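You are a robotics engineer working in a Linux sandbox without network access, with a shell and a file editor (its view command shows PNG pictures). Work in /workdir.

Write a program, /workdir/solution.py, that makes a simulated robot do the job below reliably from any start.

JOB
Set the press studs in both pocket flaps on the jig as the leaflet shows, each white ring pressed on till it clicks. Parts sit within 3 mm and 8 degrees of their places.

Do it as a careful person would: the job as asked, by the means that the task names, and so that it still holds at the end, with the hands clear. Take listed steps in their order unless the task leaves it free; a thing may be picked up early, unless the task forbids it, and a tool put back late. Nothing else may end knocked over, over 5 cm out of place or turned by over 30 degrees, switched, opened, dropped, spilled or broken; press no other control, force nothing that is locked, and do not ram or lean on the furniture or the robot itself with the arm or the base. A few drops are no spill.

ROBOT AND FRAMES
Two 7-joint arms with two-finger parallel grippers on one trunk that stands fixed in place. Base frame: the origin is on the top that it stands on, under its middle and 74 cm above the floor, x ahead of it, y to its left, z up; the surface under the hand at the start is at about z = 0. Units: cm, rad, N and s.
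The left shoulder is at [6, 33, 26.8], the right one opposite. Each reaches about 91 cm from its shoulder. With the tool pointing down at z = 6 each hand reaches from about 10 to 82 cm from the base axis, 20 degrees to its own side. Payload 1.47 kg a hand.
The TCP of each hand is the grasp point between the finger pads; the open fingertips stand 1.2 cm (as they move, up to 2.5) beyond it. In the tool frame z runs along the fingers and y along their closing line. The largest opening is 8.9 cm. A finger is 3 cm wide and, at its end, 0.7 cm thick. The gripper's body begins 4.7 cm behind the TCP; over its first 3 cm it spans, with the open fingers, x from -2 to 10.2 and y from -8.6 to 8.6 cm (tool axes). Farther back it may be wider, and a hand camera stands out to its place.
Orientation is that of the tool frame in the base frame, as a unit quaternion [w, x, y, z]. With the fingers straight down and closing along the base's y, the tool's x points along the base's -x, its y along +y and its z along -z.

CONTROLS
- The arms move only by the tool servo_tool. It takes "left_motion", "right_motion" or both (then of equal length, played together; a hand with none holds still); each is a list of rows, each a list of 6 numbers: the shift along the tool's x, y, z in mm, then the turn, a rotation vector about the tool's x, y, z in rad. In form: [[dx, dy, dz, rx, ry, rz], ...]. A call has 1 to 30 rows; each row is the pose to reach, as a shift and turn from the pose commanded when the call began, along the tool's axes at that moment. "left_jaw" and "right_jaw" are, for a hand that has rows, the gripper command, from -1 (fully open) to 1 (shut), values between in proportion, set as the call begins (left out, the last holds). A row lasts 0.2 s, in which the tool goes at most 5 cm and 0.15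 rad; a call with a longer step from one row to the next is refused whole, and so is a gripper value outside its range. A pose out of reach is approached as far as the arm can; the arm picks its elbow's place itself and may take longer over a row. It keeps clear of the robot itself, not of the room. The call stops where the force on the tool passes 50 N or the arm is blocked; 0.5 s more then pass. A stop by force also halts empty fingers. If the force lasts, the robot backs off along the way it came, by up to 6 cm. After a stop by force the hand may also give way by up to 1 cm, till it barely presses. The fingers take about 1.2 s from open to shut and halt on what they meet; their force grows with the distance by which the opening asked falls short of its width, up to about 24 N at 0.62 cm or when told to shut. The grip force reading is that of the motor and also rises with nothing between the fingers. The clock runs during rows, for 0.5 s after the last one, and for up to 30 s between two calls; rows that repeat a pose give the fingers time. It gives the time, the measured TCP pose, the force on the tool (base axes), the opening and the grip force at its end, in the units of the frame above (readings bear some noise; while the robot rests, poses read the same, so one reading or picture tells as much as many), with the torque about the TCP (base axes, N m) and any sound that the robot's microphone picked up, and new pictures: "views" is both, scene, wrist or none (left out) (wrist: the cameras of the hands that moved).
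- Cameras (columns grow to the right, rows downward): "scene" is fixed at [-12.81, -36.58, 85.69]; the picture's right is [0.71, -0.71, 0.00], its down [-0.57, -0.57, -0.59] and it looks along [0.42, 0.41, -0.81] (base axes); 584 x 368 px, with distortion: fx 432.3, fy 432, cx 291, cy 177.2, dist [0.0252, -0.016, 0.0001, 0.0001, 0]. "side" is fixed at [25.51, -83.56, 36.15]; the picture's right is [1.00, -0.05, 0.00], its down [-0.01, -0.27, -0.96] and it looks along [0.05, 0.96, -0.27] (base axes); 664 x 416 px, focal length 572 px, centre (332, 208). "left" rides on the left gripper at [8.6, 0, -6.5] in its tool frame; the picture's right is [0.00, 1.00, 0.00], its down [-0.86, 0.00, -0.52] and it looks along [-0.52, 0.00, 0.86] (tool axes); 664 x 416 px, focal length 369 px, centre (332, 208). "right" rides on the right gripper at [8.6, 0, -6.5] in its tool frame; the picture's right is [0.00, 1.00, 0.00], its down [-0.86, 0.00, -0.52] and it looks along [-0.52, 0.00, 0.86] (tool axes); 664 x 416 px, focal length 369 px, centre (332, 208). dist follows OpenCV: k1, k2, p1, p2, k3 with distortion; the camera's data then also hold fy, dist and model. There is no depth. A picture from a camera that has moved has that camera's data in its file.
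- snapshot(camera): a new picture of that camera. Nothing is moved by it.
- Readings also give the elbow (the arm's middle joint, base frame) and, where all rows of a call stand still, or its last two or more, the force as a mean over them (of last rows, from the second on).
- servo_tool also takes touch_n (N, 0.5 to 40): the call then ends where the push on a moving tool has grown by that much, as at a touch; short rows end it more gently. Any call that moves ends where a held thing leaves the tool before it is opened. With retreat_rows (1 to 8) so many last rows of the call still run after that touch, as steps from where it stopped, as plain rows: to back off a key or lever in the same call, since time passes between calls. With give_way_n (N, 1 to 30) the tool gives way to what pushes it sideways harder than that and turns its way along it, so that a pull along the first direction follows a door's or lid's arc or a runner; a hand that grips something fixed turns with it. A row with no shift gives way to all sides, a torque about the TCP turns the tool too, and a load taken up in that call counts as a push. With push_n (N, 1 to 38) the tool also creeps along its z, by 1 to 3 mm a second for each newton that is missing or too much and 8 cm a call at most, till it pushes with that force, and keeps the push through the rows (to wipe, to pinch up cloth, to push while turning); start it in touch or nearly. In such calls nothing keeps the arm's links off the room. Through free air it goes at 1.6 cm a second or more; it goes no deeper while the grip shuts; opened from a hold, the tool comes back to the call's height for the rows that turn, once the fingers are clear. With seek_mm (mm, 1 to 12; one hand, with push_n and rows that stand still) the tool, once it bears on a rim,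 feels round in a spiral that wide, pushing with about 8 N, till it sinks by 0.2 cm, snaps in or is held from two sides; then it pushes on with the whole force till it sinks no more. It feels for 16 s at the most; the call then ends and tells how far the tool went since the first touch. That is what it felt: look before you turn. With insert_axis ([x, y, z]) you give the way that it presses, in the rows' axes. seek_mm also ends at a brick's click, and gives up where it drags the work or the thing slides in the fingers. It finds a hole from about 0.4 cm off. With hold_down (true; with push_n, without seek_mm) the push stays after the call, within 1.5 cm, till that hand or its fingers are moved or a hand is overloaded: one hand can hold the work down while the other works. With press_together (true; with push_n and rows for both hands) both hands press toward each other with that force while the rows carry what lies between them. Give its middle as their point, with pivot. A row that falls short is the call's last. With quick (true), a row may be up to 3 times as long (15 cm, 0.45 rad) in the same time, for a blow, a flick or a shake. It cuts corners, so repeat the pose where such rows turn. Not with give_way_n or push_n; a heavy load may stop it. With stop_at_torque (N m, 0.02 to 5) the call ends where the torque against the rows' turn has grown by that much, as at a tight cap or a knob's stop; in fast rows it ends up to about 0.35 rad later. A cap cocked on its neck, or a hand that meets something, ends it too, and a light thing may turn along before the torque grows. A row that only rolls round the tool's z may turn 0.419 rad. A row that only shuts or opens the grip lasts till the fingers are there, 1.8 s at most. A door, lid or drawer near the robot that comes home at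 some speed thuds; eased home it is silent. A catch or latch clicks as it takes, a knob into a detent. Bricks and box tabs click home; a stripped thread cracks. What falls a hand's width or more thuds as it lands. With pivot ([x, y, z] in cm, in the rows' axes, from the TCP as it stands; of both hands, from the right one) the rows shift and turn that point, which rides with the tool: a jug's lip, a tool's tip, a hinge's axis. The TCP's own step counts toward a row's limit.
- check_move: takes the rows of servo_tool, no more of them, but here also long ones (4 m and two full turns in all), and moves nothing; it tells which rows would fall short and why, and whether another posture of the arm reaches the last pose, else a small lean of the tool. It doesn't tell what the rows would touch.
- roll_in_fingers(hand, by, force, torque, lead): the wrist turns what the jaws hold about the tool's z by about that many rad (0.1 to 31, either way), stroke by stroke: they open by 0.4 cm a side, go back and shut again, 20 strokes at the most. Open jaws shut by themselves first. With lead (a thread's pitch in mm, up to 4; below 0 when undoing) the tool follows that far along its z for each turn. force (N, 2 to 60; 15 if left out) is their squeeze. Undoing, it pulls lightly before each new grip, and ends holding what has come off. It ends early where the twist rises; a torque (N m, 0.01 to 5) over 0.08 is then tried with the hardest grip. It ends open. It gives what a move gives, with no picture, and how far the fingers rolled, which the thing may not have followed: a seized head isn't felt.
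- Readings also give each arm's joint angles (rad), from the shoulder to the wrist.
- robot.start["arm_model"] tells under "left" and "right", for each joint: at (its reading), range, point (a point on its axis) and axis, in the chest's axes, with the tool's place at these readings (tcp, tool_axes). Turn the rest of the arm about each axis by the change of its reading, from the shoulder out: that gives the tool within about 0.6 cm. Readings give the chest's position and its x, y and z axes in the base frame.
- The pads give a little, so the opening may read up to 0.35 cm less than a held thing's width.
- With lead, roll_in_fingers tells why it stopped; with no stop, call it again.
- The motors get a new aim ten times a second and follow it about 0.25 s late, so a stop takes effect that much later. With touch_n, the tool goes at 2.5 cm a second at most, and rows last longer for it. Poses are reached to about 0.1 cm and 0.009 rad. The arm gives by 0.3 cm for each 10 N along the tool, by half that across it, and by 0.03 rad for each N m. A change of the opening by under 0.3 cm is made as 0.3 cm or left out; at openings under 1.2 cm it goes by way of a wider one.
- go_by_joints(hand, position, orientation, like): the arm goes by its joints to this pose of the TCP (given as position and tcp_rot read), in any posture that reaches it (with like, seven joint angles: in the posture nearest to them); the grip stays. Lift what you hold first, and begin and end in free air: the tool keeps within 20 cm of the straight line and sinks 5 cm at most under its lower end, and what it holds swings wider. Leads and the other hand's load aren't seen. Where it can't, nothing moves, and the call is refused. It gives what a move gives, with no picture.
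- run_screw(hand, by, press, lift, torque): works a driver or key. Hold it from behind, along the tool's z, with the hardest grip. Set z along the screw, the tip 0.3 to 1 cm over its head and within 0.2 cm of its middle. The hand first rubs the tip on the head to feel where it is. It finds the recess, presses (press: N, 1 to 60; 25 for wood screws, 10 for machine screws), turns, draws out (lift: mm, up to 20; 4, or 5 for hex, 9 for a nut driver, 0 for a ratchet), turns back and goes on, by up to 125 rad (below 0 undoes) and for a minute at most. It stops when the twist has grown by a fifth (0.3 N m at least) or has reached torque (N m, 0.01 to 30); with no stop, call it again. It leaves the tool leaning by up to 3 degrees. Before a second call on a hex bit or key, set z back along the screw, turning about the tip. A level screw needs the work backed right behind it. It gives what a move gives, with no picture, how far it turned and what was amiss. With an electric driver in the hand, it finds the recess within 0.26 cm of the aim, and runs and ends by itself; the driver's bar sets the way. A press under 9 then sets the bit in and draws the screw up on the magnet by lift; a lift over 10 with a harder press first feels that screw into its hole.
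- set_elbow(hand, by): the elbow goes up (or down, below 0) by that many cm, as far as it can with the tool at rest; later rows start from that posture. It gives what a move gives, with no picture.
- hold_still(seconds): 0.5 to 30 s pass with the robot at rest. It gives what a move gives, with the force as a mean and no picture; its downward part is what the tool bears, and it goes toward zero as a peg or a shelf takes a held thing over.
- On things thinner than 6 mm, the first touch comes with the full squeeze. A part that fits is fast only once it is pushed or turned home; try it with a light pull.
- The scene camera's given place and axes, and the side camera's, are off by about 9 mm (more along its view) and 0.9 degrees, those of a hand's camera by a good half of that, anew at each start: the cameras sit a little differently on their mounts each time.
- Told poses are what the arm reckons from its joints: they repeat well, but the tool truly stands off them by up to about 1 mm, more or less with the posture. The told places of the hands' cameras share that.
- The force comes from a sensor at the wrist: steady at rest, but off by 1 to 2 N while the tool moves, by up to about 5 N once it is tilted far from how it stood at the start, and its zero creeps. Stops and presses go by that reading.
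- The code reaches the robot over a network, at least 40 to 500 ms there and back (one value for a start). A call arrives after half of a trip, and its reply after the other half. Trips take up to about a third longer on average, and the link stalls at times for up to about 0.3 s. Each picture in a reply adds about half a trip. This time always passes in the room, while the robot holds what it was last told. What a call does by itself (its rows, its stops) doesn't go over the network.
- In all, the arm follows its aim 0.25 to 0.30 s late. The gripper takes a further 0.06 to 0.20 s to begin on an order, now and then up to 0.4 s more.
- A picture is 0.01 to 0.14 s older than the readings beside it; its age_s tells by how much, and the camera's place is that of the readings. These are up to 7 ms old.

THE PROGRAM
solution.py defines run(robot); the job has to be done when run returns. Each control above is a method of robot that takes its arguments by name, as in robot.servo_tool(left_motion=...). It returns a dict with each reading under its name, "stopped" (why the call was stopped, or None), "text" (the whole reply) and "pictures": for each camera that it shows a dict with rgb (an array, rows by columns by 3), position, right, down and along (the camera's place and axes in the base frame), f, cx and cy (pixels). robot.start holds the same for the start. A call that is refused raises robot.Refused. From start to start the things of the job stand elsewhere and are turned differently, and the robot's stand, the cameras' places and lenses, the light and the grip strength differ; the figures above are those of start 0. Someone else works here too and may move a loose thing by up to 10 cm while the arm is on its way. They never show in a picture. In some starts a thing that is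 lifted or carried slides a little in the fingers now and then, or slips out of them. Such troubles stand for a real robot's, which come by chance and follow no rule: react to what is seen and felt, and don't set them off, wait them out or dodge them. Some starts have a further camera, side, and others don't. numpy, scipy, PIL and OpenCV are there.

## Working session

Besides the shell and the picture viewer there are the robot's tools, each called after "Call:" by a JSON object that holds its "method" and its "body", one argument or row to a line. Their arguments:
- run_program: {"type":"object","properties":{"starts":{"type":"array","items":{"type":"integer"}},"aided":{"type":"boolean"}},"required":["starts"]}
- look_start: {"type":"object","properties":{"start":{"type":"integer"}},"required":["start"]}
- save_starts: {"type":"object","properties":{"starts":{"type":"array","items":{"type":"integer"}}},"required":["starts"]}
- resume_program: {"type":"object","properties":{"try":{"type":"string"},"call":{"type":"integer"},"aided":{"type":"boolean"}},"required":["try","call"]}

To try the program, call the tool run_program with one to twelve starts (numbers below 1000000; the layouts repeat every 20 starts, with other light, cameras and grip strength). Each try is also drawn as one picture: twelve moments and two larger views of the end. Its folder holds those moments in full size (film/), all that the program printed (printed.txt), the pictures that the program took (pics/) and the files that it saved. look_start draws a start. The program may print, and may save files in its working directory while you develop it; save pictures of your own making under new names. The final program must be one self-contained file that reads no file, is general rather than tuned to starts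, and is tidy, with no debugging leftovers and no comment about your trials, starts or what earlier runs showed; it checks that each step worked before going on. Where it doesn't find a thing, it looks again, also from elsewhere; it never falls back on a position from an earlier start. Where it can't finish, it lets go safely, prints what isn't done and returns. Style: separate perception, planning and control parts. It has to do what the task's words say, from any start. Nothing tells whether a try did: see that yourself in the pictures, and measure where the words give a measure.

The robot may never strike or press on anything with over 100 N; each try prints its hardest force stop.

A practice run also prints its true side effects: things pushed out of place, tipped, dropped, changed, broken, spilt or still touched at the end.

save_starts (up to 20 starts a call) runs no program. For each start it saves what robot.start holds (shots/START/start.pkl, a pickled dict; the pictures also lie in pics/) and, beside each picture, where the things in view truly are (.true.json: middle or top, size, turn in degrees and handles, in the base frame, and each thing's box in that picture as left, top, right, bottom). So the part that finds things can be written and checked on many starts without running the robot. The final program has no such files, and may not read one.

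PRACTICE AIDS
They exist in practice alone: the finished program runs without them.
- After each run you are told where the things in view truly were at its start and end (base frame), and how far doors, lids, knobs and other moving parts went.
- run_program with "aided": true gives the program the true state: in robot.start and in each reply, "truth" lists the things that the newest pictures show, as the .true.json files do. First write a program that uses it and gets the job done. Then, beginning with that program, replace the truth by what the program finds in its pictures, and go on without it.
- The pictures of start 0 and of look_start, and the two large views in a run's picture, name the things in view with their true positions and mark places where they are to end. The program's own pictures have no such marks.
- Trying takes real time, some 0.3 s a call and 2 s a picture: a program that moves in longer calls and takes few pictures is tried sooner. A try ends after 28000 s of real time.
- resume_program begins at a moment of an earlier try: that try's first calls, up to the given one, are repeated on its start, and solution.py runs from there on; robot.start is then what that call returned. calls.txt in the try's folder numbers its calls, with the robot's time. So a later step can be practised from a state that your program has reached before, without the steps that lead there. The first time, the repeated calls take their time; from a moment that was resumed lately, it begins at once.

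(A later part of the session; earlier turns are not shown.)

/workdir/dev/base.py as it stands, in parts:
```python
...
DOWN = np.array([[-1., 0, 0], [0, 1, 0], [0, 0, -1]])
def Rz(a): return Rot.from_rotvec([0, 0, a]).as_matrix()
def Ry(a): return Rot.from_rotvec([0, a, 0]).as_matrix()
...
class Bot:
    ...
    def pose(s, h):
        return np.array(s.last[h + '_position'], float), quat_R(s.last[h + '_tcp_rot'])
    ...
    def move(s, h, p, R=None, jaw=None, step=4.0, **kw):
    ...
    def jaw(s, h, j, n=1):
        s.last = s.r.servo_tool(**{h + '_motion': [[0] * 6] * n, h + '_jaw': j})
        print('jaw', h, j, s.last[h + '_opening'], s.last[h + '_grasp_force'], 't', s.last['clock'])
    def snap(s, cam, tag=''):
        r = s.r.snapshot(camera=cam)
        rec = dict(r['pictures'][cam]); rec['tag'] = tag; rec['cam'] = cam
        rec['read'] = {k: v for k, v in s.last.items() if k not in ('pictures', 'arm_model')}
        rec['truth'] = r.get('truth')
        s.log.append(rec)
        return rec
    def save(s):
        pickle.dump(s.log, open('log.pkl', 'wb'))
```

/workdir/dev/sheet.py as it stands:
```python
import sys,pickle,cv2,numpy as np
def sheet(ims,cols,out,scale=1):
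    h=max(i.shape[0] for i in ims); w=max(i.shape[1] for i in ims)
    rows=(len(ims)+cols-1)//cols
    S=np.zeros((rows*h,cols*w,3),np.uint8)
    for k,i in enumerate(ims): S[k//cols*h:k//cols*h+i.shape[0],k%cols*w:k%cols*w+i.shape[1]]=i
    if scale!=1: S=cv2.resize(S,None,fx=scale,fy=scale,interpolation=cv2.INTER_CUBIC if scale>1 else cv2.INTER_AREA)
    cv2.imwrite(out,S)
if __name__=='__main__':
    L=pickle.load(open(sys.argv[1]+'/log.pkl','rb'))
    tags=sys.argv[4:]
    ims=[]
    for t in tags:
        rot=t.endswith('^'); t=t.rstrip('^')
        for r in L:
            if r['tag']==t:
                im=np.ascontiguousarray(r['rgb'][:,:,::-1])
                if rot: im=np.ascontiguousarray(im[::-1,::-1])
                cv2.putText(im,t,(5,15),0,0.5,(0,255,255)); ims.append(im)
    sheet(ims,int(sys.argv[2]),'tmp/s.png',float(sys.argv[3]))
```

View /workdir/tmp/scene.png

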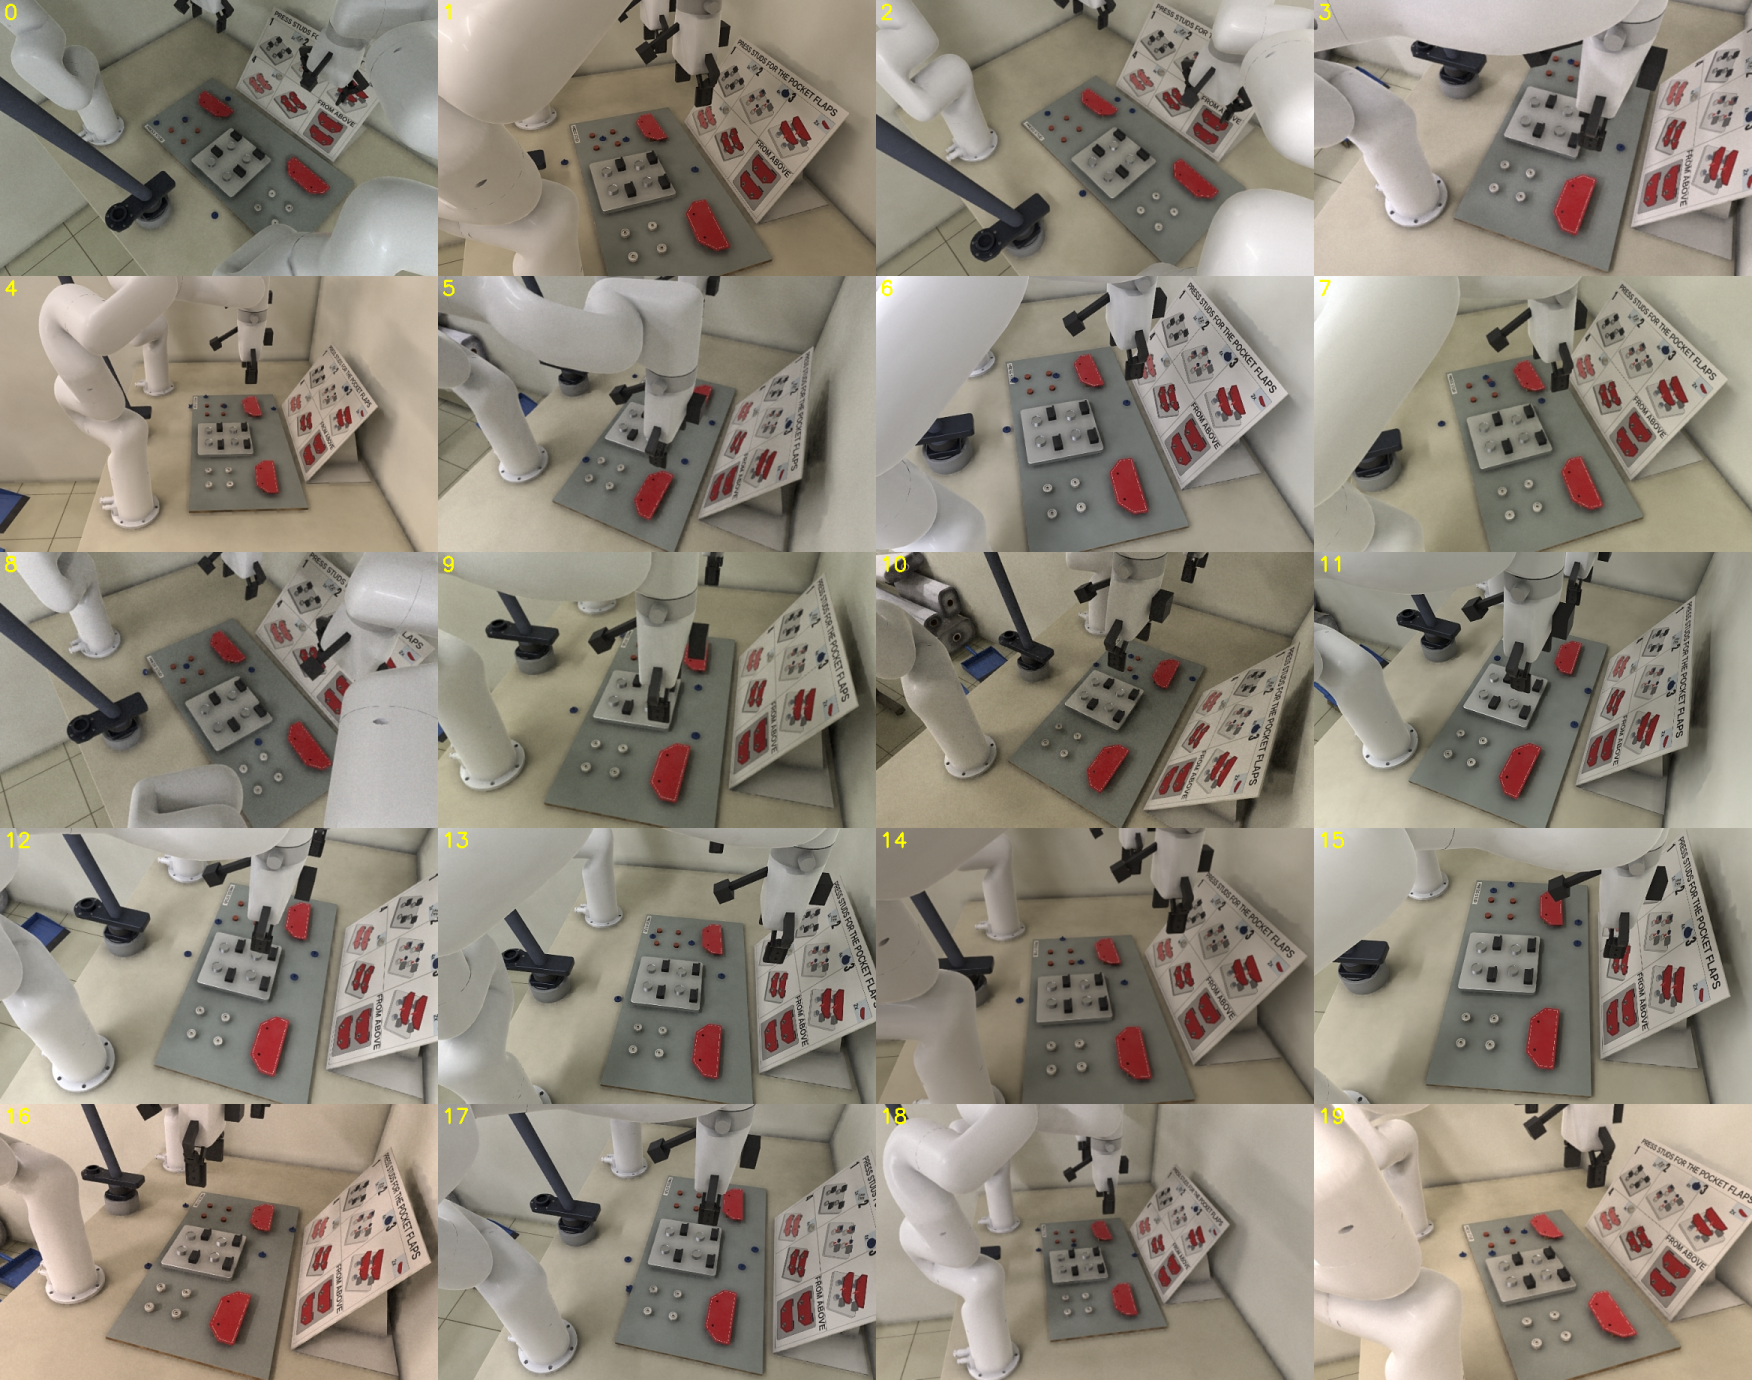

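View /workdir/tmp/side.png

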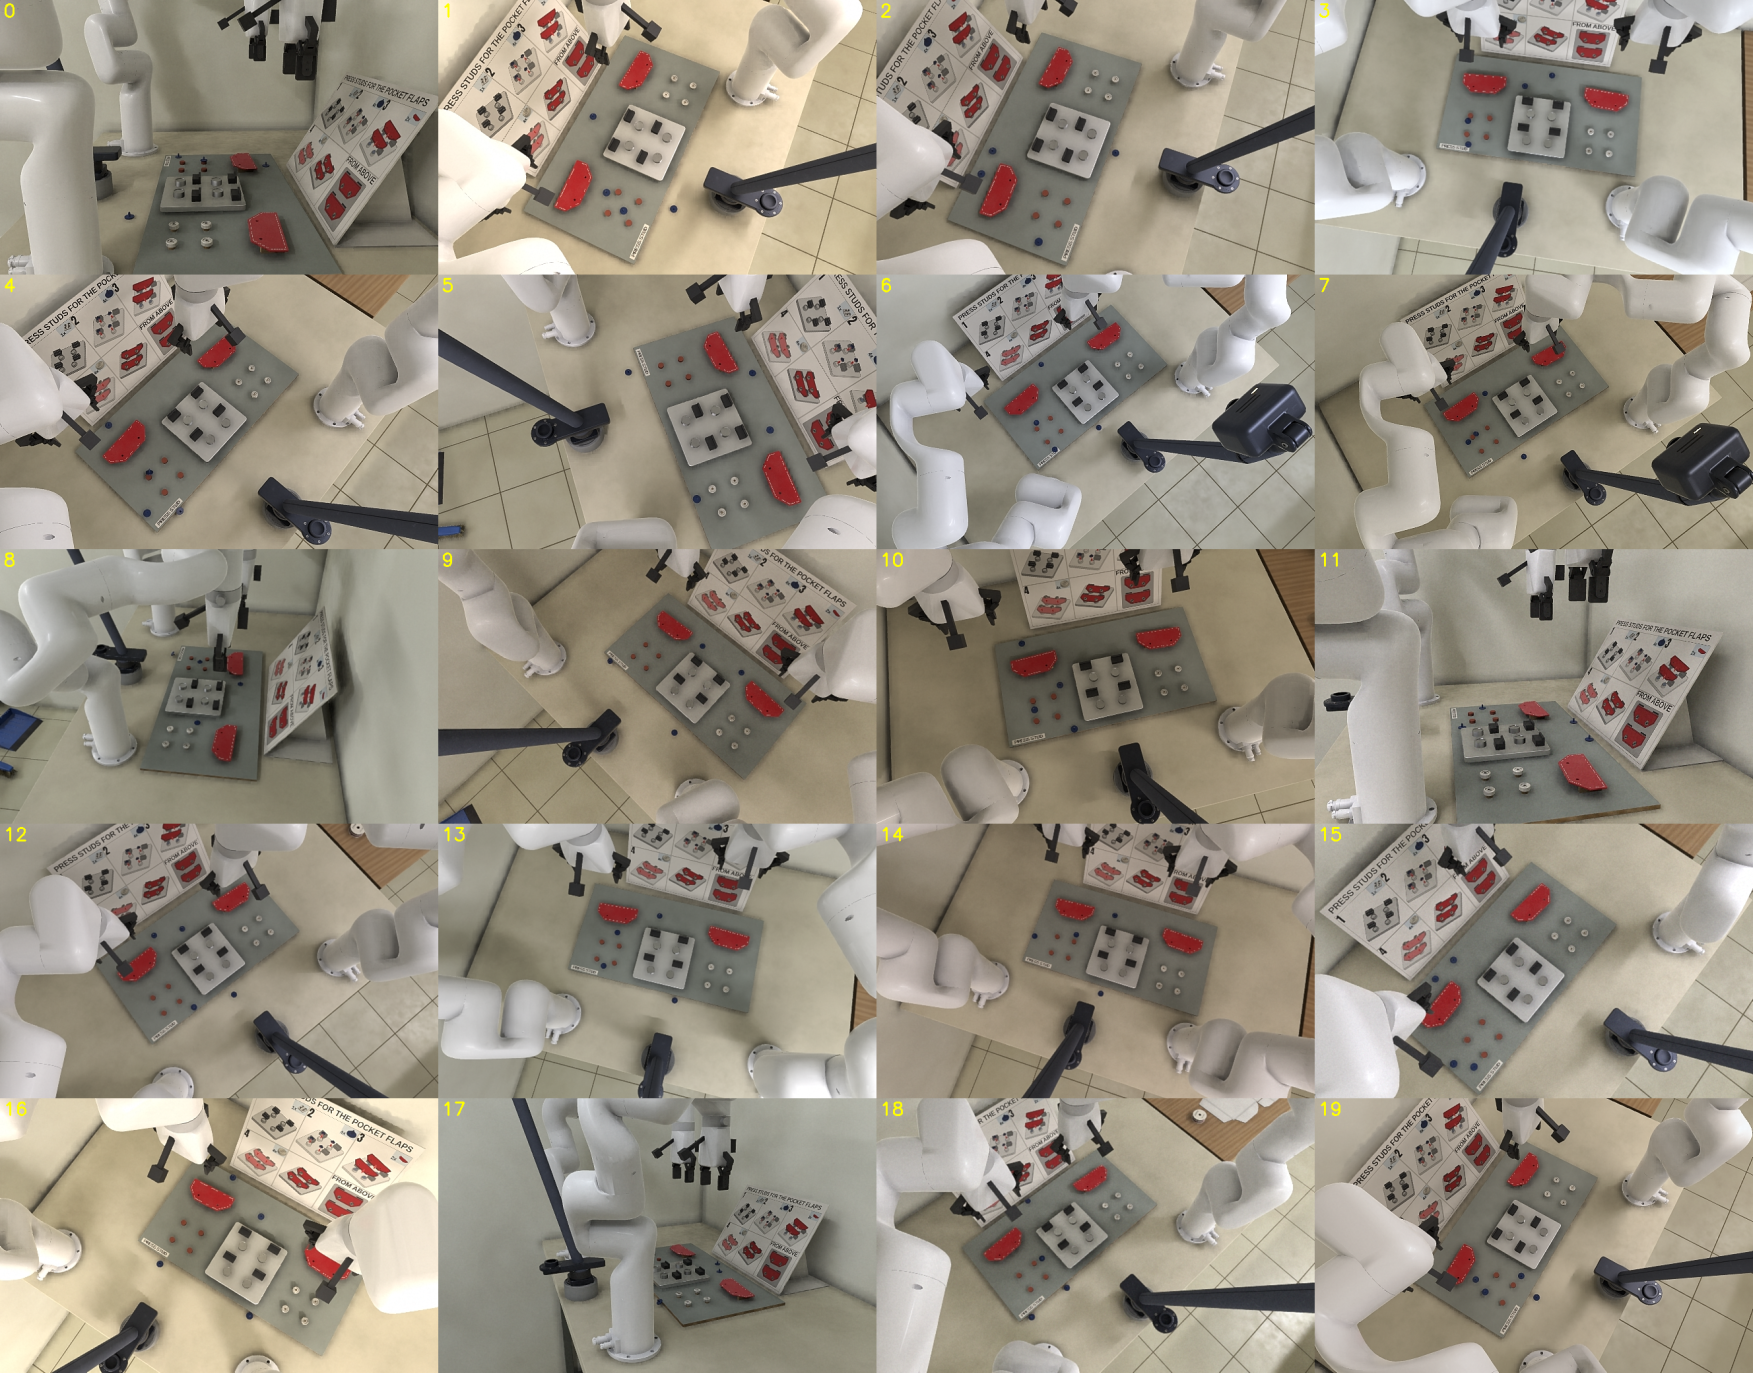

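```bash
cd /workdir && cat > dev/ortho.py <<'EOF'
import pickle,cv2,numpy as np,sys,json,glob
def project(p,X):
    d=X-np.asarray(p['position']); z=d@np.asarray(p['along']); x=d@np.asarray(p['right'])/z; y=d@np.asarray(p['down'])/z
    if p.get('dist') is not None:
        k1,k2,p1,p2,k3=p['dist'][:5]; r2=x*x+y*y; g=1+k1*r2+k2*r2*r2+k3*r2**3
        x,y=x*g+2*p1*x*y+p2*(r2+2*x*x),y*g+p1*(r2+2*y*y)+2*p2*x*y
    return np.stack([p['cx']+p['f']*x,p['cy']+p.get('fy',p['f'])*y],-1)
def ortho(p,x0,x1,y0,y1,z,s):
    xs=np.arange(x1,x0,-1/s); ys=np.arange(y1,y0,-1/s)
    X=np.stack(list(np.meshgrid(xs,ys,indexing='ij'))+[np.full((len(xs),len(ys)),z)],-1)
    uv=project(p,X).astype(np.float32)
    return cv2.remap(p['rgb'],uv[...,0],uv[...,1],cv2.INTER_CUBIC)
def truth(s):
    th={}
    for f in glob.glob(f'shots/{s}/pics/*.true.json'):
        for t in json.load(open(f))['things']: th[(t['name'],tuple(t['centre']))]=t
    return list(th.values())
EOF
python3 -c "
import sys; sys.path.insert(0,'dev')
from ortho import *
from sheet import sheet
ims=[]
for s,cam in ((0,'scene'),(16,'scene'),(13,'side'),(9,'side'),(14,'side'),(5,'side')):
    d=pickle.load(open(f'shots/{s}/start.pkl','rb'))
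    B=[t for t in truth(s) if 'board' in t['name']][0]['centre']
    im=ortho(d['pictures'][cam],-20,90,-50,90,0,4)[:,:,::-1].copy()
    for y in range(-40,90,10):
        u=int((90-y)*4); cv2.line(im,(u,0),(u,440),(0,255,0),1); cv2.putText(im,str(y),(u,430),0,.35,(0,0,255))
    cv2.putText(im,f'{s} {B}',(5,20),0,.6,(0,255,255),2); ims.append(im)
sheet(ims,3,'tmp/s.png')
for s in range(20):
    d=pickle.load(open(f'shots/{s}/start.pkl','rb'))
    print(s,[(k,p['rgb'].shape[:2],p['f'],p['cx'],p['cy'],p.get('dist')) for k,p in d['pictures'].items() if k in('left','right')], d['left_elbow'],d['left_joint angles'][0::2],d['right_joint angles'][0::2])
"
```

```text
0 [('right', (416, 664), 368.7, 332.0, 208.0, None), ('left', (416, 664), 368.7, 332.0, 208.0, None)] [2.29, 37.71, 56.0] [0.665, -0.278, -0.101, -2.712] [1.442, -0.864, -0.319, -2.449]
1 [('right', (416, 664), 368.7, 332.0, 208.0, None), ('left', (416, 664), 368.7, 332.0, 208.0, None)] [2.09, 37.82, 55.91] [0.648, -0.29, -0.113, -2.723] [0.993, -0.351, -0.141, -2.438]
2 [('right', (416, 664), 368.7, 332.0, 208.0, None), ('left', (416, 664), 368.7, 332.0, 208.0, None)] [6.3, 43.88, 54.52] [1.234, -0.84, -0.351, -2.62] [1.456, -0.888, -0.236, -2.48]
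3 [('right', (416, 664), 368.7, 332.0, 208.0, None), ('left', (416, 664), 368.7, 332.0, 208.0, None)] [4.89, 38.51, 56.02] [1.03, -0.363, -0.126, -2.421] [1.278, -0.719, -0.464, -2.431]
4 [('right', (416, 664), 368.7, 332.0, 208.0, None), ('left', (416, 664), 368.7, 332.0, 208.0, None)] [3.09, 36.99, 56.2] [0.672, -0.264, -0.089, -2.7] [0.934, -0.288, -0.105, -2.45]
5 [('right', (416, 664), 368.7, 332.0, 208.0, None), ('left', (416, 664), 368.7, 332.0, 208.0, None)] [5.99, 32.2, 56.59] [0.571, 0.127, 0.021, -2.452] [1.292, -1.045, -0.45, -2.7]
6 [('right', (416, 664), 368.7, 332.0, 208.0, None), ('left', (416, 664), 368.7, 332.0, 208.0, None)] [-0.52, 48.1, 51.59] [0.974, -0.649, -0.412, -2.644] [0.778, -0.112, -0.028, -2.464]
7 [('right', (416, 664), 368.7, 332.0, 208.0, None), ('left', (416, 664), 368.7, 332.0, 208.0, None)] [-0.31, 39.21, 55.2] [0.616, -0.276, -0.124, -2.759] [0.843, -0.192, -0.058, -2.464]
8 [('right', (416, 664), 368.7, 332.0, 208.0, None), ('left', (416, 664), 368.7, 332.0, 208.0, None)] [5.5, 33.49, 56.6] [0.693, -0.014, -0.002, -2.461] [1.227, -0.686, -0.504, -2.433]
9 [('right', (416, 664), 368.7, 332.0, 208.0, None), ('left', (416, 664), 368.7, 332.0, 208.0, None)] [7.89, 31.81, 56.52] [0.468, 0.035, 0.003, -2.639] [1.204, -0.908, -0.56, -2.578]
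10 [('right', (416, 664), 368.7, 332.0, 208.0, None), ('left', (416, 664), 368.7, 332.0, 208.0, None)] [2.0, 52.6, 48.8] [1.201, -0.686, -0.508, -2.443] [1.066, -0.382, -0.134, -2.419]
11 [('right', (416, 664), 368.7, 332.0, 208.0, None), ('left', (416, 664), 368.7, 332.0, 208.0, None)] [5.72, 32.8, 56.58] [0.613, 0.072, 0.014, -2.463] [1.29, -0.726, -0.456, -2.433]
12 [('right', (416, 664), 368.7, 332.0, 208.0, None), ('left', (416, 664), 368.7, 332.0, 208.0, None)] [6.42, 42.88, 54.89] [1.246, -0.745, -0.311, -2.503] [0.984, -0.33, -0.122, -2.438]
13 [('right', (416, 664), 368.7, 332.0, 208.0, None), ('left', (416, 664), 368.7, 332.0, 208.0, None)] [5.91, 49.19, 51.81] [1.339, -0.747, -0.45, -2.419] [0.276, 0.241, -0.017, -2.621]
14 [('right', (416, 664), 368.7, 332.0, 208.0, None), ('left', (416, 664), 368.7, 332.0, 208.0, None)] [7.81, 40.21, 55.61] [1.3, -0.773, -0.251, -2.508] [1.449, -0.867, -0.297, -2.456]
15 [('right', (416, 664), 368.7, 332.0, 208.0, None), ('left', (416, 664), 368.7, 332.0, 208.0, None)] [-1.32, 49.11, 50.69] [0.988, -0.564, -0.386, -2.583] [0.138, 0.436, -0.103, -2.548]
16 [('right', (416, 664), 368.7, 332.0, 208.0, None), ('left', (416, 664), 368.7, 332.0, 208.0, None)] [5.4, 33.1, 56.62] [0.628, 0.052, 0.01, -2.463] [1.211, -0.682, -0.518, -2.433]
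17 [('right', (416, 664), 368.7, 332.0, 208.0, None), ('left', (416, 664), 368.7, 332.0, 208.0, None)] [4.69, 35.91, 56.39] [0.848, -0.182, -0.051, -2.459] [1.044, -0.391, -0.175, -2.426]
18 [('right', (416, 664), 368.7, 332.0, 208.0, None), ('left', (416, 664), 368.7, 332.0, 208.0, None)] [3.3, 42.3, 54.91] [1.073, -0.41, -0.188, -2.417] [0.909, -0.25, -0.079, -2.45]
19 [('right', (416, 664), 368.7, 332.0, 208.0, None), ('left', (416, 664), 368.7, 332.0, 208.0, None)] [-1.31, 39.71, 54.89] [0.599, -0.276, -0.134, -2.775] [0.881, -0.237, -0.082, -2.468]
```

View /workdir/tmp/s.png

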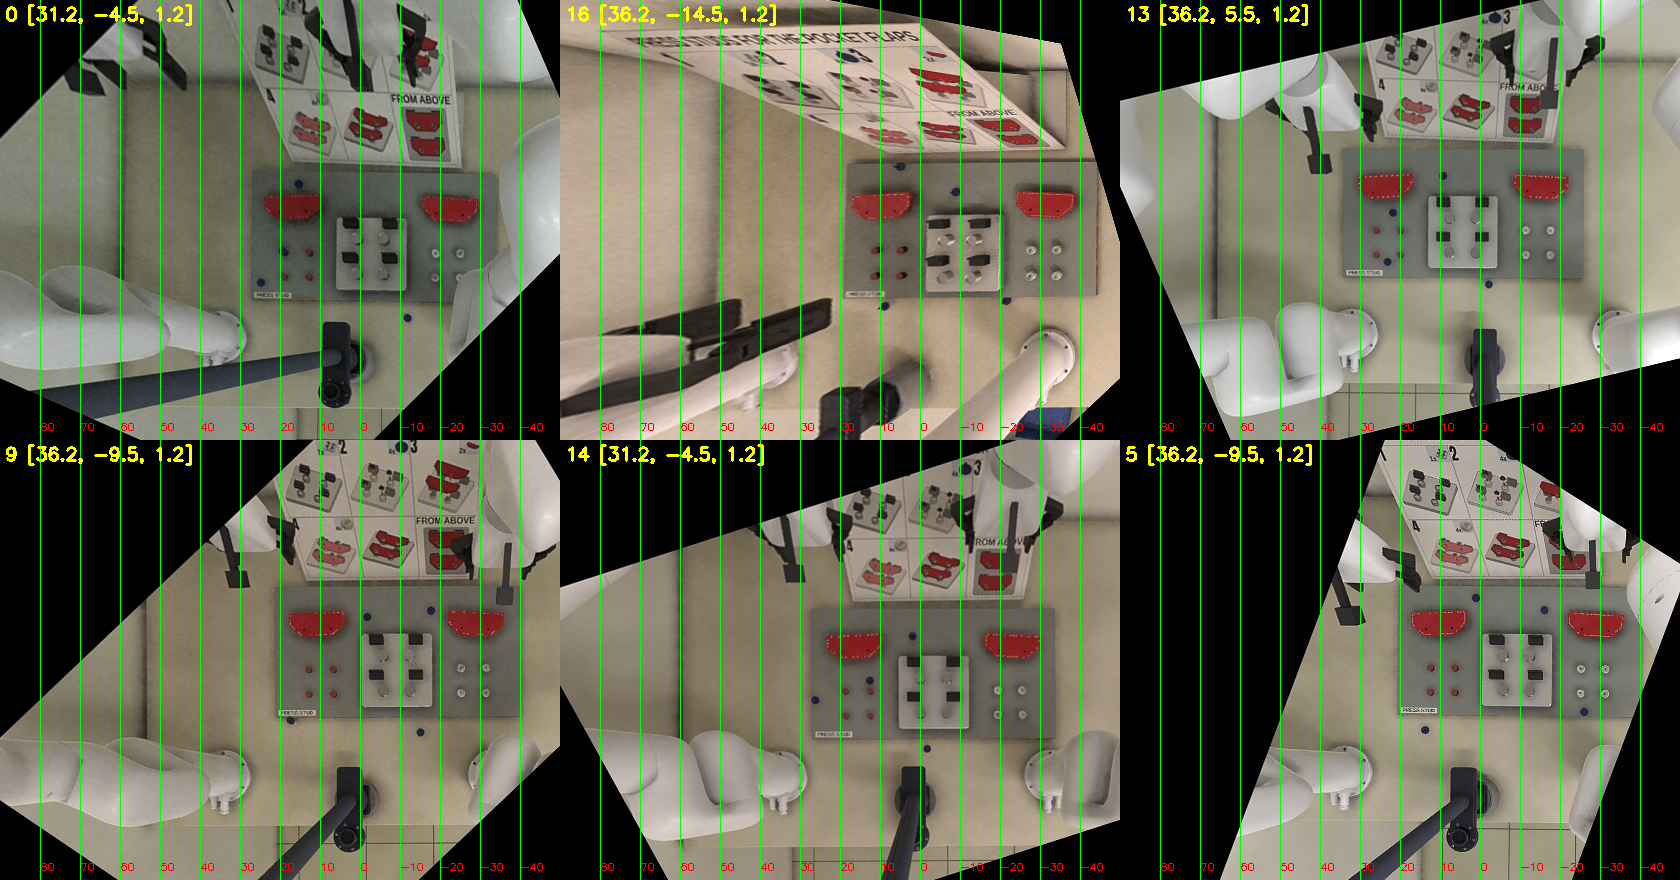

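```bash
cd /workdir && cat > dev/ex2.py <<'EOF'
def T(yaw, pitch=0): return Rz(np.radians(yaw)) @ Ry(-np.radians(pitch)) @ DOWN
def run(robot):
    b = Bot(robot)
    def show(h): print('   q', b.last[h + '_joint angles'], 'elbow', b.last[h + '_elbow'])
    def touch(h, depth, tag):
        p, R = b.pose(h)
        n = int(depth / 0.1)
        b.last = robot.servo_tool(**{h + '_motion': [[0, 0, (i + 1) * 1.0, 0, 0, 0] for i in range(n)]}, touch_n=2.0)
        print('touch', tag, b.last[h + '_position'], b.last[h + '_contact_force'], b.last[h+'_opening'], b.last['stopped'])
        b.last = robot.hold_still(seconds=0.5)
        print('   rest', b.last[h + '_position'], b.last[h + '_contact_force'])
        b.move(h, p, R)
    h = 'right'
    try:
        b.move('left', [36, 31, 32], T(20)); show('left')
        b.move(h, [30, -4.5, 22], T(0)); show(h); b.snap(h, 'a0')
        b.move(h, [26, -4.5, 14], T(0)); show(h); b.snap(h, 'a1')
        b.move(h, [22, -4.5, 8], T(0)); b.snap(h, 'a2')
        b.move(h, [30, -4.5, 8], T(0)); b.snap(h, 'a3')
        b.move(h, [26, -4.5, 12], T(-45)); show(h); b.snap(h, 'a4')
        b.move(h, [26, -4.5, 12], T(-90)); show(h); b.snap(h, 'a5')
        b.move(h, [26, -7.5, 8], T(-90)); show(h); b.snap(h, 'a6')
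        b.move(h, [26, -4.5, 12], T(-135)); show(h); b.snap(h, 'a7')
        b.move(h, [24, -4.5, 12], T(-180)); show(h); b.snap(h, 'a8')
        b.move(h, [26, -4.5, 12], T(-90)); show(h)
        b.move(h, [37.2, -23.5, 12], T(-90)); show(h); b.snap(h, 'f1')
        b.move(h, [37.2, -27.5, 7], T(-90)); show(h); b.snap(h, 'f2')
        b.move(h, [37.2, -23.5, 6], T(-90)); show(h); b.snap(h, 'f3')
        b.move(h, [41, -23.5, 7], T(0)); show(h); b.snap(h, 'f4')
        b.move(h, [27.7, -23, 5], T(-90)); show(h); b.snap(h, 'r1')
        b.move(h, [29, -23, 5], T(-45)); show(h); b.snap(h, 'r2')
        b.move(h, [29, -20, 10], T(0)); show(h)
        b.move(h, [26.7, 17, 10], T(0)); show(h); b.snap(h, 'c1')
        b.move(h, [28.7, 17, 5], T(0)); b.snap(h, 'c2')
        b.move(h, [26.7, 17, 5], T(0)); b.snap(h, 'c3')
        b.move(h, [26.7, 16, 5], T(-90)); show(h); b.snap(h, 'c4')
        b.move(h, [26.7, 18, 5], T(45)); show(h); b.snap(h, 'c5')
        b.move(h, [26.7, 17, 7], T(0)); show(h)
        b.move(h, [31, 17, 7], T(0, 35)); show(h); b.snap(h, 'c6')
        b.move(h, [31, 17, 8], T(0)); show(h)
        b.move(h, [42, -4.5, 8], T(0)); show(h)
        for j, z in ((-1, 3.5), (-0.65, 4), (-0.3, 4.2), (0.0, 4.5), (0.3, 4.5), (0.55, 4.5), (0.8, 4.5), (1, 4.5)):
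            b.jaw(h, j); b.move(h, [42, -4.5, z], T(0)); b.snap(h, 'j%.2f' % j); touch(h, 2.5, 'board j%.2f' % j)
            b.move(h, [42, -4.5, 5], T(0))
        b.move(h, [42, -4.5, 8], T(0))
        b.move(h, [26, -4.5, 8], T(0)); b.move(h, [26, -4.5, 6], T(0)); touch(h, 2.9, 'plate')
        b.move(h, [26, -4.5, 8], T(0))
        b.move(h, [20.7, -7.8, 8], T(0)); b.move(h, [20.7, -7.8, 7], T(0)); touch(h, 2.9, 'die')
        b.move(h, [26, -4.5, 18], T(0)); show(h)
        for tgt in ([25.7, -36, 4], [20.7, -31, 4], [20.7, -20, 4]):
            for yaw in (0, -90):
                p0, R0 = b.pose(h)
                row = list(map(float, np.r_[R0.T @ (np.array(tgt) - p0) * 10, Rot.from_matrix(R0.T @ T(yaw)).as_rotvec()]))
                r = robot.check_move(right_motion=[row]); print(tgt, yaw, {k: v for k, v in r.items() if k != 'truth'})
    finally:
        b.save()
EOF
cat dev/base.py dev/ex2.py > solution.py
```

```text
(no output)
```

Call:
{"method": "run_program", "body": {
  "starts": [0]
}}

```text
start 0: the program ran to its end; ended at 162 s after 123 calls; force stops 0; side effects: none; picture: runs/003_start0/film.png
truly, at the start (base frame, cm): sewn pocket flap middle [37.2, 14.5, 2.4], turned -87.0 degrees; sewn pocket flap middle [37.2, -23.5, 2.4], turned -93.0 degrees; stud cap middle [19.3, 22.8, 1.6], turned 38.0 degrees; stud cap middle [11.2, -12.9, 0.7], turned 34.0 degrees; stud cap middle [26.7, 17.0, 2.4], turned -90.0 degrees; stud cap middle [43.7, 13.9, 1.6], turned 101.0 degrees; stud ring middle [20.7, -20.0, 1.9], turned -90.0 degrees; stud ring middle [20.7, -26.0, 1.9], turned -90.0 degrees; stud ring middle [26.7, -20.0, 1.9], turned -90.0 degrees; stud ring middle [26.7, -26.0, 1.9], turned -90.0 degrees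; press stud leaflet middle [58.9, -5.2, 13.3], turned -91.0 degrees; press stud board middle [31.2, -4.5, 1.2], turned -90.0 degrees; stud jig middle [26.2, -4.5, 2.5], turned -90.0 degrees
truly, at the end (base frame, cm): sewn pocket flap middle [37.2, 14.5, 2.4], turned -87.0 degrees; sewn pocket flap middle [37.2, -23.5, 2.4], turned -93.0 degrees; stud cap middle [19.3, 22.8, 1.6], turned 38.0 degrees; stud cap middle [11.2, -12.9, 0.7], turned 34.0 degrees; stud cap middle [26.7, 17.0, 2.4], turned -90.0 degrees; stud cap middle [43.7, 13.9, 1.6], turned 101.0 degrees; stud ring middle [20.7, -20.0, 1.9], turned -90.0 degrees; stud ring middle [20.7, -26.0, 1.9], turned -90.0 degrees; stud ring middle [26.7, -20.0, 1.9], turned -90.0 degrees; stud ring middle [26.7, -26.0, 1.9], turned -90.0 degrees; stud jig middle [26.2, -4.5, 2.5], turned -90.0 degrees; press stud board middle [31.2, -4.5, 1.2], turned -90.0 degrees; press stud leaflet middle [58.9, -5.2, 13.3], turned -91.0 degrees
along as the tool got
   rest [26.02, -4.48, 4.72] [0.0, 0.2, 0.7]
move right [26.08 -4.42  5.98] -> [26.07 -4.44  5.96] err [-0.01 -0.02 -0.02] 0.0028 None F [-0.5, 0.3, 0.1] t 150.2
move right [26.  -4.5  8. ] -> [26.03 -4.49  8.01] err [0.03 0.01 0.01] 0.0049 None F [-0.2, 0.7, 0.3] t 151.1
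move right [20.7 -7.8  8. ] -> [20.7  -7.8   8.01] err [0.   0.   0.01] 0.0087 None F [0.3, -0.1, 0.4] t 152.3
move right [20.7 -7.8  7. ] -> [20.66 -7.8   6.95] err [-0.04  0.   -0.05] 0.0045 None F [-0.3, 0.1, -0.1] t 153.3
touch die [20.66, -7.76, 5.91] [-0.4, 0.0, 0.8] 0.0 stopped in row 13 (right hand): the force on the tool changed by as much as was asked; the commanded pose now lies on the row's line, as far along as the tool got
   rest [20.66, -7.76, 5.91] [-0.3, 0.1, 0.6]
move right [20.66 -7.8   6.95] -> [20.66 -7.83  6.95] err [ 0.   -0.03  0.  ] 0.002 None F [-0.1, 0.3, 0.1] t 158.9
move right [26.  -4.5 18. ] -> [26.05 -4.41 18.03] err [0.05 0.09 0.03] 0.0072 None F [-0.1, 0.2, 0.2] t 160.5
   q [1.388, -0.38, -0.412, 2.531, -0.175, 0.972, -2.037] elbow [6.9, -39.69, 55.79]
[25.7, -36, 4] 0 {'stopped': None, 'text': 'every row is in reach', 'every row is in reach': '', 'pictures': {}}
[25.7, -36, 4] -90 {'stopped': None, 'text': 'every row is in reach', 'every row is in reach': '', 'pictures': {}}
[20.7, -31, 4] 0 {'stopped': None, 'text': "right hand would fall short: row 1 (row 1: the arm would meet the robot's body; short by 4.8 cm and 0.0 rad; no clear posture reaches the last pose from here; it does with the tool turned by [-0.367, 0.367, 0.0] rad about the base axes)", 'right hand would fall short': "row 1 (row 1: the arm would meet the robot's body; short by 4.8 cm and 0.0 rad; no clear posture reaches the last pose from here; it does with the tool turned by [-0.367, 0.367, 0.0] rad about the base axes)", 'pictures': {}}
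[20.7, -31, 4] -90 {'stopped': None, 'text': 'right hand would fall short: row 1 (row 1: joint 2, 4 at its end (1 is at the shoulder); short by 3.8 cm and 0.192 rad; another posture of the arm reaches the last pose)', 'right hand would fall short': 'row 1 (row 1: joint 2, 4 at its end (1 is at the shoulder); short by 3.8 cm and 0.192 rad; another posture of the arm reaches the last pose)', 'pictures': {}}
[20.7, -20, 4] 0 {'stopped': None, 'text': 'every row is in reach', 'every row is in reach': '', 'pictures': {}}
[20.7, -20, 4] -90 {'stopped': None, 'text': 'every row is in reach', 'every row is in reach': '', 'pictures': {}}
```

```bash
cd /workdir; cut -c1-600 runs/003_start0/printed.txt | sed 's/None F/F/' | grep -v '^move right \[42' 
```

```text
move left [36 31 32] -> [35.95 30.97 31.99] err [-0.05 -0.03 -0.01] 0.0049 F [0.1, -0.3, 0.0] t 1.5
   q [0.492, -0.653, -0.304, 2.321, -0.185, 1.452, -2.519] elbow [-5.4, 40.9, 53.11]
move right [30.  -4.5 22. ] -> [30.   -4.52 21.96] err [ 0.   -0.02 -0.04] 0.0028 F [0.0, 0.3, -0.2] t 3.4
   q [1.518, -0.384, -0.588, 2.381, -0.239, 1.098, -2.068] elbow [8.5, -40.09, 55.61]
move right [26.  -4.5 14. ] -> [25.94 -4.49 13.97] err [-0.06  0.01 -0.03] 0.004 F [-0.2, 0.5, -0.4] t 5.1
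   q [1.56, -0.337, -0.599, 2.599, -0.253, 0.843, -1.986] elbow [8.9, -38.59, 55.91]
move right [22.  -4.5  8. ] -> [22.   -4.5   8.04] err [0.   0.   0.04] 0.0063 F [-0.1, 0.0, -0.4] t 6.9
move right [30.  -4.5  8. ] -> [30.05 -4.47  8.05] err [0.05 0.03 0.05] 0.0045 F [-0.2, 0.5, -0.2] t 8.6
move right [26.  -4.5 12. ] -> [26.01 -4.46 12.05] err [0.01 0.04 0.05] 0.0037 F [0.3, 0.9, -0.1] t 11.1
   q [1.487, -0.274, -0.536, 2.627, -0.204, 0.761, -1.237] elbow [8.41, -36.79, 56.19]
move right [26.  -4.5 12. ] -> [25.96 -4.48 11.95] err [-0.04  0.02 -0.05] 0.0053 F [-0.1, 0.5, -0.5] t 13.7
   q [1.353, -0.255, -0.398, 2.63, -0.148, 0.752, -0.499] elbow [7.39, -36.09, 56.41]
move right [26.  -7.5  8. ] -> [25.94 -7.48  7.98] err [-0.06  0.02 -0.02] 0.0053 F [0.2, 0.3, -0.3] t 15.2
   q [1.316, -0.227, -0.436, 2.747, -0.157, 0.609, -0.548] elbow [7.59, -35.5, 56.42]
move right [26.  -4.5 12. ] -> [26.04 -4.52 12.03] err [ 0.04 -0.02  0.03] 0.0045 F [-0.2, 0.4, -0.2] t 17.7
   q [1.262, -0.248, -0.311, 2.628, -0.106, 0.754, 0.251] elbow [6.8, -35.7, 56.41]
move right [24.  -4.5 12. ] -> [24.02 -4.52 11.95] err [ 0.02 -0.02 -0.05] 0.0087 F [0.0, 0.5, -0.2] t 20.2
   q [1.145, -0.279, -0.14, 2.667, -0.063, 0.75, 1.063] elbow [5.4, -36.09, 56.39]
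move right [26.  -4.5 12. ] -> [25.96 -4.45 12.08] err [-0.04  0.05  0.08] 0.0098 F [-0.2, 0.4, -0.2] t 23.9
   q [1.395, -0.257, -0.442, 2.62, -0.155, 0.766, -0.497] elbow [7.68, -36.19, 56.41]
move right [ 37.2 -23.5  12. ] -> [ 37.22 -23.54  11.86] err [ 0.02 -0.04 -0.14] 0.004 F [-0.2, 0.6, 0.1] t 26.1
   q [1.052, -0.428, -0.784, 2.688, -0.412, 0.808, -0.965] elbow [4.9, -42.5, 54.99]
move right [ 37.2 -27.5   7. ] -> [ 37.23 -27.52   7.  ] err [ 0.03 -0.02  0.  ] 0.0053 F [-0.1, 0.6, -0.5] t 27.6
   q [1.026, -0.307, -0.925, 2.765, -0.429, 0.611, -1.084] elbow [6.48, -40.19, 55.7]
move right [ 37.2 -23.5   6. ] -> [ 37.19 -23.4    6.03] err [-0.01  0.1   0.03] 0.0087 F [-0.2, 0.3, -0.4] t 29.1
   q [1.136, -0.204, -0.888, 2.749, -0.325, 0.543, -1.03] elbow [8.59, -37.21, 56.19]
move right [ 41.  -23.5   7. ] -> [ 41.01 -23.55   7.  ] err [ 0.01 -0.05  0.  ] 0.0075 F [-0.3, 0.2, -0.2] t 32.8
   q [1.583, -0.216, -1.361, 2.613, -0.367, 0.607, -2.613] elbow [11.21, -38.11, 55.71]
move right [ 27.7 -23.    5. ] -> [ 27.62 -23.01   4.93] err [-0.08 -0.01 -0.07] 0.0049 F [-0.4, 0.6, 0.1] t 36.6
   q [0.892, -0.483, -0.618, 3.035, -0.527, 0.572, -0.785] elbow [2.22, -42.62, 54.7]
move right [ 29 -23   5] -> [ 29.02 -22.94   5.01] err [0.02 0.06 0.01] 0.0049 F [-0.3, 0.4, 0.1] t 39.1
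   q [1.042, -0.471, -0.803, 2.979, -0.614, 0.593, -1.534] elbow [4.21, -43.61, 54.61]
move right [ 29 -20  10] -> [ 29.03 -19.97  10.01] err [0.03 0.03 0.01] 0.0028 F [-0.1, 0.3, -0.5] t 41.6
   q [1.23, -0.691, -0.815, 2.887, -0.644, 0.88, -2.15] elbow [4.28, -49.31, 51.7]
move right [26.7 17.  10. ] -> [26.81 17.01  9.83] err [ 0.11  0.01 -0.17] 0.0072 F [0.2, 0.3, 0.2] t 44.4
   q [1.77, 0.489, -0.66, 1.897, 0.377, 0.89, -2.215] elbow [5.7, -15.3, 50.7]
move right [28.7 17.   5. ] -> [28.64 16.94  5.05] err [-0.06 -0.06  0.05] 0.0094 F [-0.2, 0.0, 0.2] t 45.9
move right [26.7 17.   5. ] -> [26.65 17.02  4.95] err [-0.05  0.02 -0.05] 0.0045 F [0.2, 0.2, 0.0] t 47.4
move right [26.7 16.   5. ] -> [26.75 16.02  5.01] err [0.05 0.02 0.01] 0.004 F [0.3, 0.3, 0.0] t 51.1
   q [1.97, 0.674, -0.883, 1.946, 0.696, 0.855, -0.859] elbow [1.6, -12.22, 47.62]
move right [26.7 18.   5. ] -> [26.72 17.98  4.99] err [ 0.02 -0.02 -0.01] 0.0042 F [-0.1, 0.4, 0.2] t 56.0
   q [1.599, 0.555, -0.45, 1.895, 0.332, 0.766, -2.967] elbow [7.79, -13.51, 49.2]
move right [26.7 17.   7. ] -> [26.7  16.99  7.04] err [ 0.   -0.01  0.04] 0.0072 F [-0.4, 0.2, -0.3] t 58.5
   q [1.74, 0.527, -0.614, 1.925, 0.407, 0.813, -2.232] elbow [5.89, -14.32, 50.0]
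move right [31 17  7] -> [30.9  17.06  6.98] err [-0.1   0.06 -0.02] 0.0056 F [-0.2, -0.2, -0.2] t 60.4
   q [2.192, 0.754, -0.988, 2.073, 0.026, 0.466, -1.775] elbow [-3.3, -12.41, 46.2]
move right [31 17  8] -> [31.07 17.03  7.97] err [ 0.07  0.03 -0.03] 0.0045 F [0.1, 0.0, -0.4] t 62.7
   q [1.618, 0.555, -0.581, 1.834, 0.391, 0.867, -2.297] elbow [7.99, -13.69, 49.39]
   q [1.428, 0.265, -0.764, 2.265, 0.278, 0.702, -2.672] elbow [11.19, -22.29, 54.08]
jaw right -1 8.89 0.0 t 66.1
touch board j-1.00 [42.01, -4.48, 2.13] [-0.1, 0.6, 0.5] 8.89 stopped in row 16 (right hand): the force on the tool changed by as much as was asked; the commanded pose now lies on the row's line, as far along as the tool got
   rest [42.01, -4.49, 2.13] [0.1, 0.4, 0.4]
move right [41.94 -4.48  3.47] -> [41.94 -4.49  3.41] err [ 0.   -0.01 -0.06] 0.0 F [-0.2, 0.6, -0.4] t 73.9
jaw right -0.65 7.3 0.1 t 76.3
touch board j-0.65 [42.08, -4.45, 2.66] [-0.2, 0.5, 0.6] 7.3 stopped in row 17 (right hand): the force on the tool changed by as much as was asked; the commanded pose now lies on the row's line, as far along as the tool got
   rest [42.08, -4.45, 2.66] [-0.1, 0.3, 0.4]
jaw right -0.3 5.81 0.1 t 86.2
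touch board j-0.30 [42.02, -4.46, 3.03] [-0.3, 0.3, 0.3] 5.81 stopped in row 14 (right hand): the force on the tool changed by as much as was asked; the commanded pose now lies on the row's line, as far along as the tool got
   rest [42.03, -4.47, 3.04] [-0.3, 0.1, 0.3]
move right [41.99 -4.52  4.13] -> [41.9  -4.56  4.05] err [-0.09 -0.04 -0.08] 0.0 F [0.0, 0.4, -0.1] t 93.2
jaw right 0.0 4.41 0.0 t 95.3
touch board j0.00 [41.98, -4.44, 3.26] [0.1, -0.2, 0.6] 4.41 stopped in row 15 (right hand): the force on the tool changed by as much as was asked; the commanded pose now lies on the row's line, as far along as the tool got
   rest [41.98, -4.44, 3.26] [0.2, -0.3, 0.6]
jaw right 0.3 3.08 0.1 t 105.0
touch board j0.30 [42.06, -4.47, 3.34] [-0.5, 0.3, 0.3] 3.08 stopped in row 13 (right hand): the force on the tool changed by as much as was asked; the commanded pose now lies on the row's line, as far along as the tool got
   rest [42.05, -4.48, 3.34] [-0.6, 0.3, 0.4]
jaw right 0.55 2.01 0.1 t 114.1
touch board j0.55 [42.03, -4.49, 3.41] [-0.4, 0.1, 1.0] 2.01 stopped in row 13 (right hand): the force on the tool changed by as much as was asked; the commanded pose now lies on the row's line, as far along as the tool got
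   rest [42.04, -4.48, 3.41] [-0.3, 0.1, 0.7]
move right [41.99 -4.48  4.49] -> [41.88 -4.56  4.45] err [-0.11 -0.08 -0.04] 0.002 F [-0.1, 0.4, 0.2] t 121.1
jaw right 0.8 0.8 0.0 t 123.4
touch board j0.80 [42.03, -4.46, 3.39] [-0.1, 0.5, 0.7] 0.8 stopped in row 13 (right hand): the force on the tool changed by as much as was asked; the commanded pose now lies on the row's line, as far along as the tool got
   rest [42.03, -4.45, 3.39] [0.0, 0.4, 0.4]
move right [41.94 -4.47  4.44] -> [41.89 -4.53  4.42] err [-0.05 -0.06 -0.02] 0.002 F [0.0, 0.4, 0.2] t 130.3
jaw right 1 0.0 19.2 t 132.7
touch board j1.00 [42.03, -4.55, 3.31] [-0.4, 0.1, 0.6] 0.0 stopped in row 14 (right hand): the force on the tool changed by as much as was asked; the commanded pose now lies on the row's line, as far along as the tool got
   rest [42.03, -4.56, 3.32] [-0.4, 0.0, 0.4]
move right [26.  -4.5  8. ] -> [26.03 -4.53  8.06] err [ 0.03 -0.03  0.06] 0.004 F [0.1, 0.0, 0.1] t 143.3
move right [26.  -4.5  6. ] -> [26.08 -4.42  5.98] err [ 0.08  0.08 -0.02] 0.0057 F [-0.1, 0.3, 0.5] t 144.3
touch plate [26.02, -4.48, 4.72] [0.0, 0.3, 0.9] 0.0 stopped in row 15 (right hand): the force on the tool changed by as much as was asked; the commanded pose now lies on the row's line, as far along as the tool got
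   rest [26.02, -4.48, 4.72] [0.0, 0.2, 0.7]
move right [26.08 -4.42  5.98] -> [26.07 -4.44  5.96] err [-0.01 -0.02 -0.02] 0.0028 F [-0.5, 0.3, 0.1] t 150.2
move right [26.  -4.5  8. ] -> [26.03 -4.49  8.01] err [0.03 0.01 0.01] 0.0049 F [-0.2, 0.7, 0.3] t 151.1
move right [20.7 -7.8  8. ] -> [20.7  -7.8   8.01] err [0.   0.   0.01] 0.0087 F [0.3, -0.1, 0.4] t 152.3
move right [20.7 -7.8  7. ] -> [20.66 -7.8   6.95] err [-0.04  0.   -0.05] 0.0045 F [-0.3, 0.1, -0.1] t 153.3
touch die [20.66, -7.76, 5.91] [-0.4, 0.0, 0.8] 0.0 stopped in row 13 (right hand): the force on the tool changed by as much as was asked; the commanded pose now lies on the row's line, as far along as the tool got
   rest [20.66, -7.76, 5.91] [-0.3, 0.1, 0.6]
move right [20.66 -7.8   6.95] -> [20.66 -7.83  6.95] err [ 0.   -0.03  0.  ] 0.002 F [-0.1, 0.3, 0.1] t 158.9
move right [26.  -4.5 18. ] -> [26.05 -4.41 18.03] err [0.05 0.09 0.03] 0.0072 F [-0.1, 0.2, 0.2] t 160.5
   q [1.388, -0.38, -0.412, 2.531, -0.175, 0.972, -2.037] elbow [6.9, -39.69, 55.79]
[25.7, -36, 4] 0 {'stopped': None, 'text': 'every row is in reach', 'every row is in reach': '', 'pictures': {}}
[25.7, -36, 4] -90 {'stopped': None, 'text': 'every row is in reach', 'every row is in reach': '', 'pictures': {}}
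[20.7, -31, 4] 0 {'stopped': None, 'text': "right hand would fall short: row 1 (row 1: the arm would meet the robot's body; short by 4.8 cm and 0.0 rad; no clear posture reaches the last pose from here; it does with the tool turned by [-0.367, 0.367, 0.0] rad about the base axes)", 'right hand would fall short': "row 1 (row 1: the arm would meet the robot's body; short by 4.8 cm and 0.0 rad; no clear posture reaches the last pose from here; it does with the tool turned by [-0.367, 0.367, 0.0] rad about the base axes)", 'pictures': {}}
[20.7, -31, 4] -90 {'stopped': None, 'text': 'right hand would fall short: row 1 (row 1: joint 2, 4 at its end (1 is at the shoulder); short by 3.8 cm and 0.192 rad; another posture of the arm reaches the last pose)', 'right hand would fall short': 'row 1 (row 1: joint 2, 4 at its end (1 is at the shoulder); short by 3.8 cm and 0.192 rad; another posture of the arm reaches the last pose)', 'pictures': {}}
[20.7, -20, 4] 0 {'stopped': None, 'text': 'every row is in reach', 'every row is in reach': '', 'pictures': {}}
[20.7, -20, 4] -90 {'stopped': None, 'text': 'every row is in reach', 'every row is in reach': '', 'pictures': {}}
```

```bash
cd /workdir && python3 dev/sheet.py runs/003_start0 3 0.9 a5 a6 a8 f1 f2 f3 c1 c4 c6; cp tmp/s.png tmp/s1.png; python3 -c "
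import sys; sys.path.insert(0,'dev')
from ortho import *
from sheet import sheet
L={r['tag']:r for r in pickle.load(open('runs/003_start0/log.pkl','rb'))}
ims=[]
for t,X in (('c2',[26.7,17,2.2]),('c3',[26.7,17,2.2]),('c4',[26.7,17,2.2]),('c6',[26.7,17,2.2]),('r1',[26.7,-20,2]),('r2',[26.7,-20,2]),('a6',[20.7,-7.8,3.4]),('a2',[20.7,-7.8,3.4])):
    u,v=project(L[t],np.array(X)); 
    M=np.array([[4,0,200-4*u],[0,4,200-4*v]]); ims.append(cv2.warpAffine(L[t]['rgb'][:,:,::-1].copy(),M,(400,400),flags=cv2.INTER_CUBIC))
sheet(ims,4,'tmp/s.png')
"
```

```text
(no output)
```

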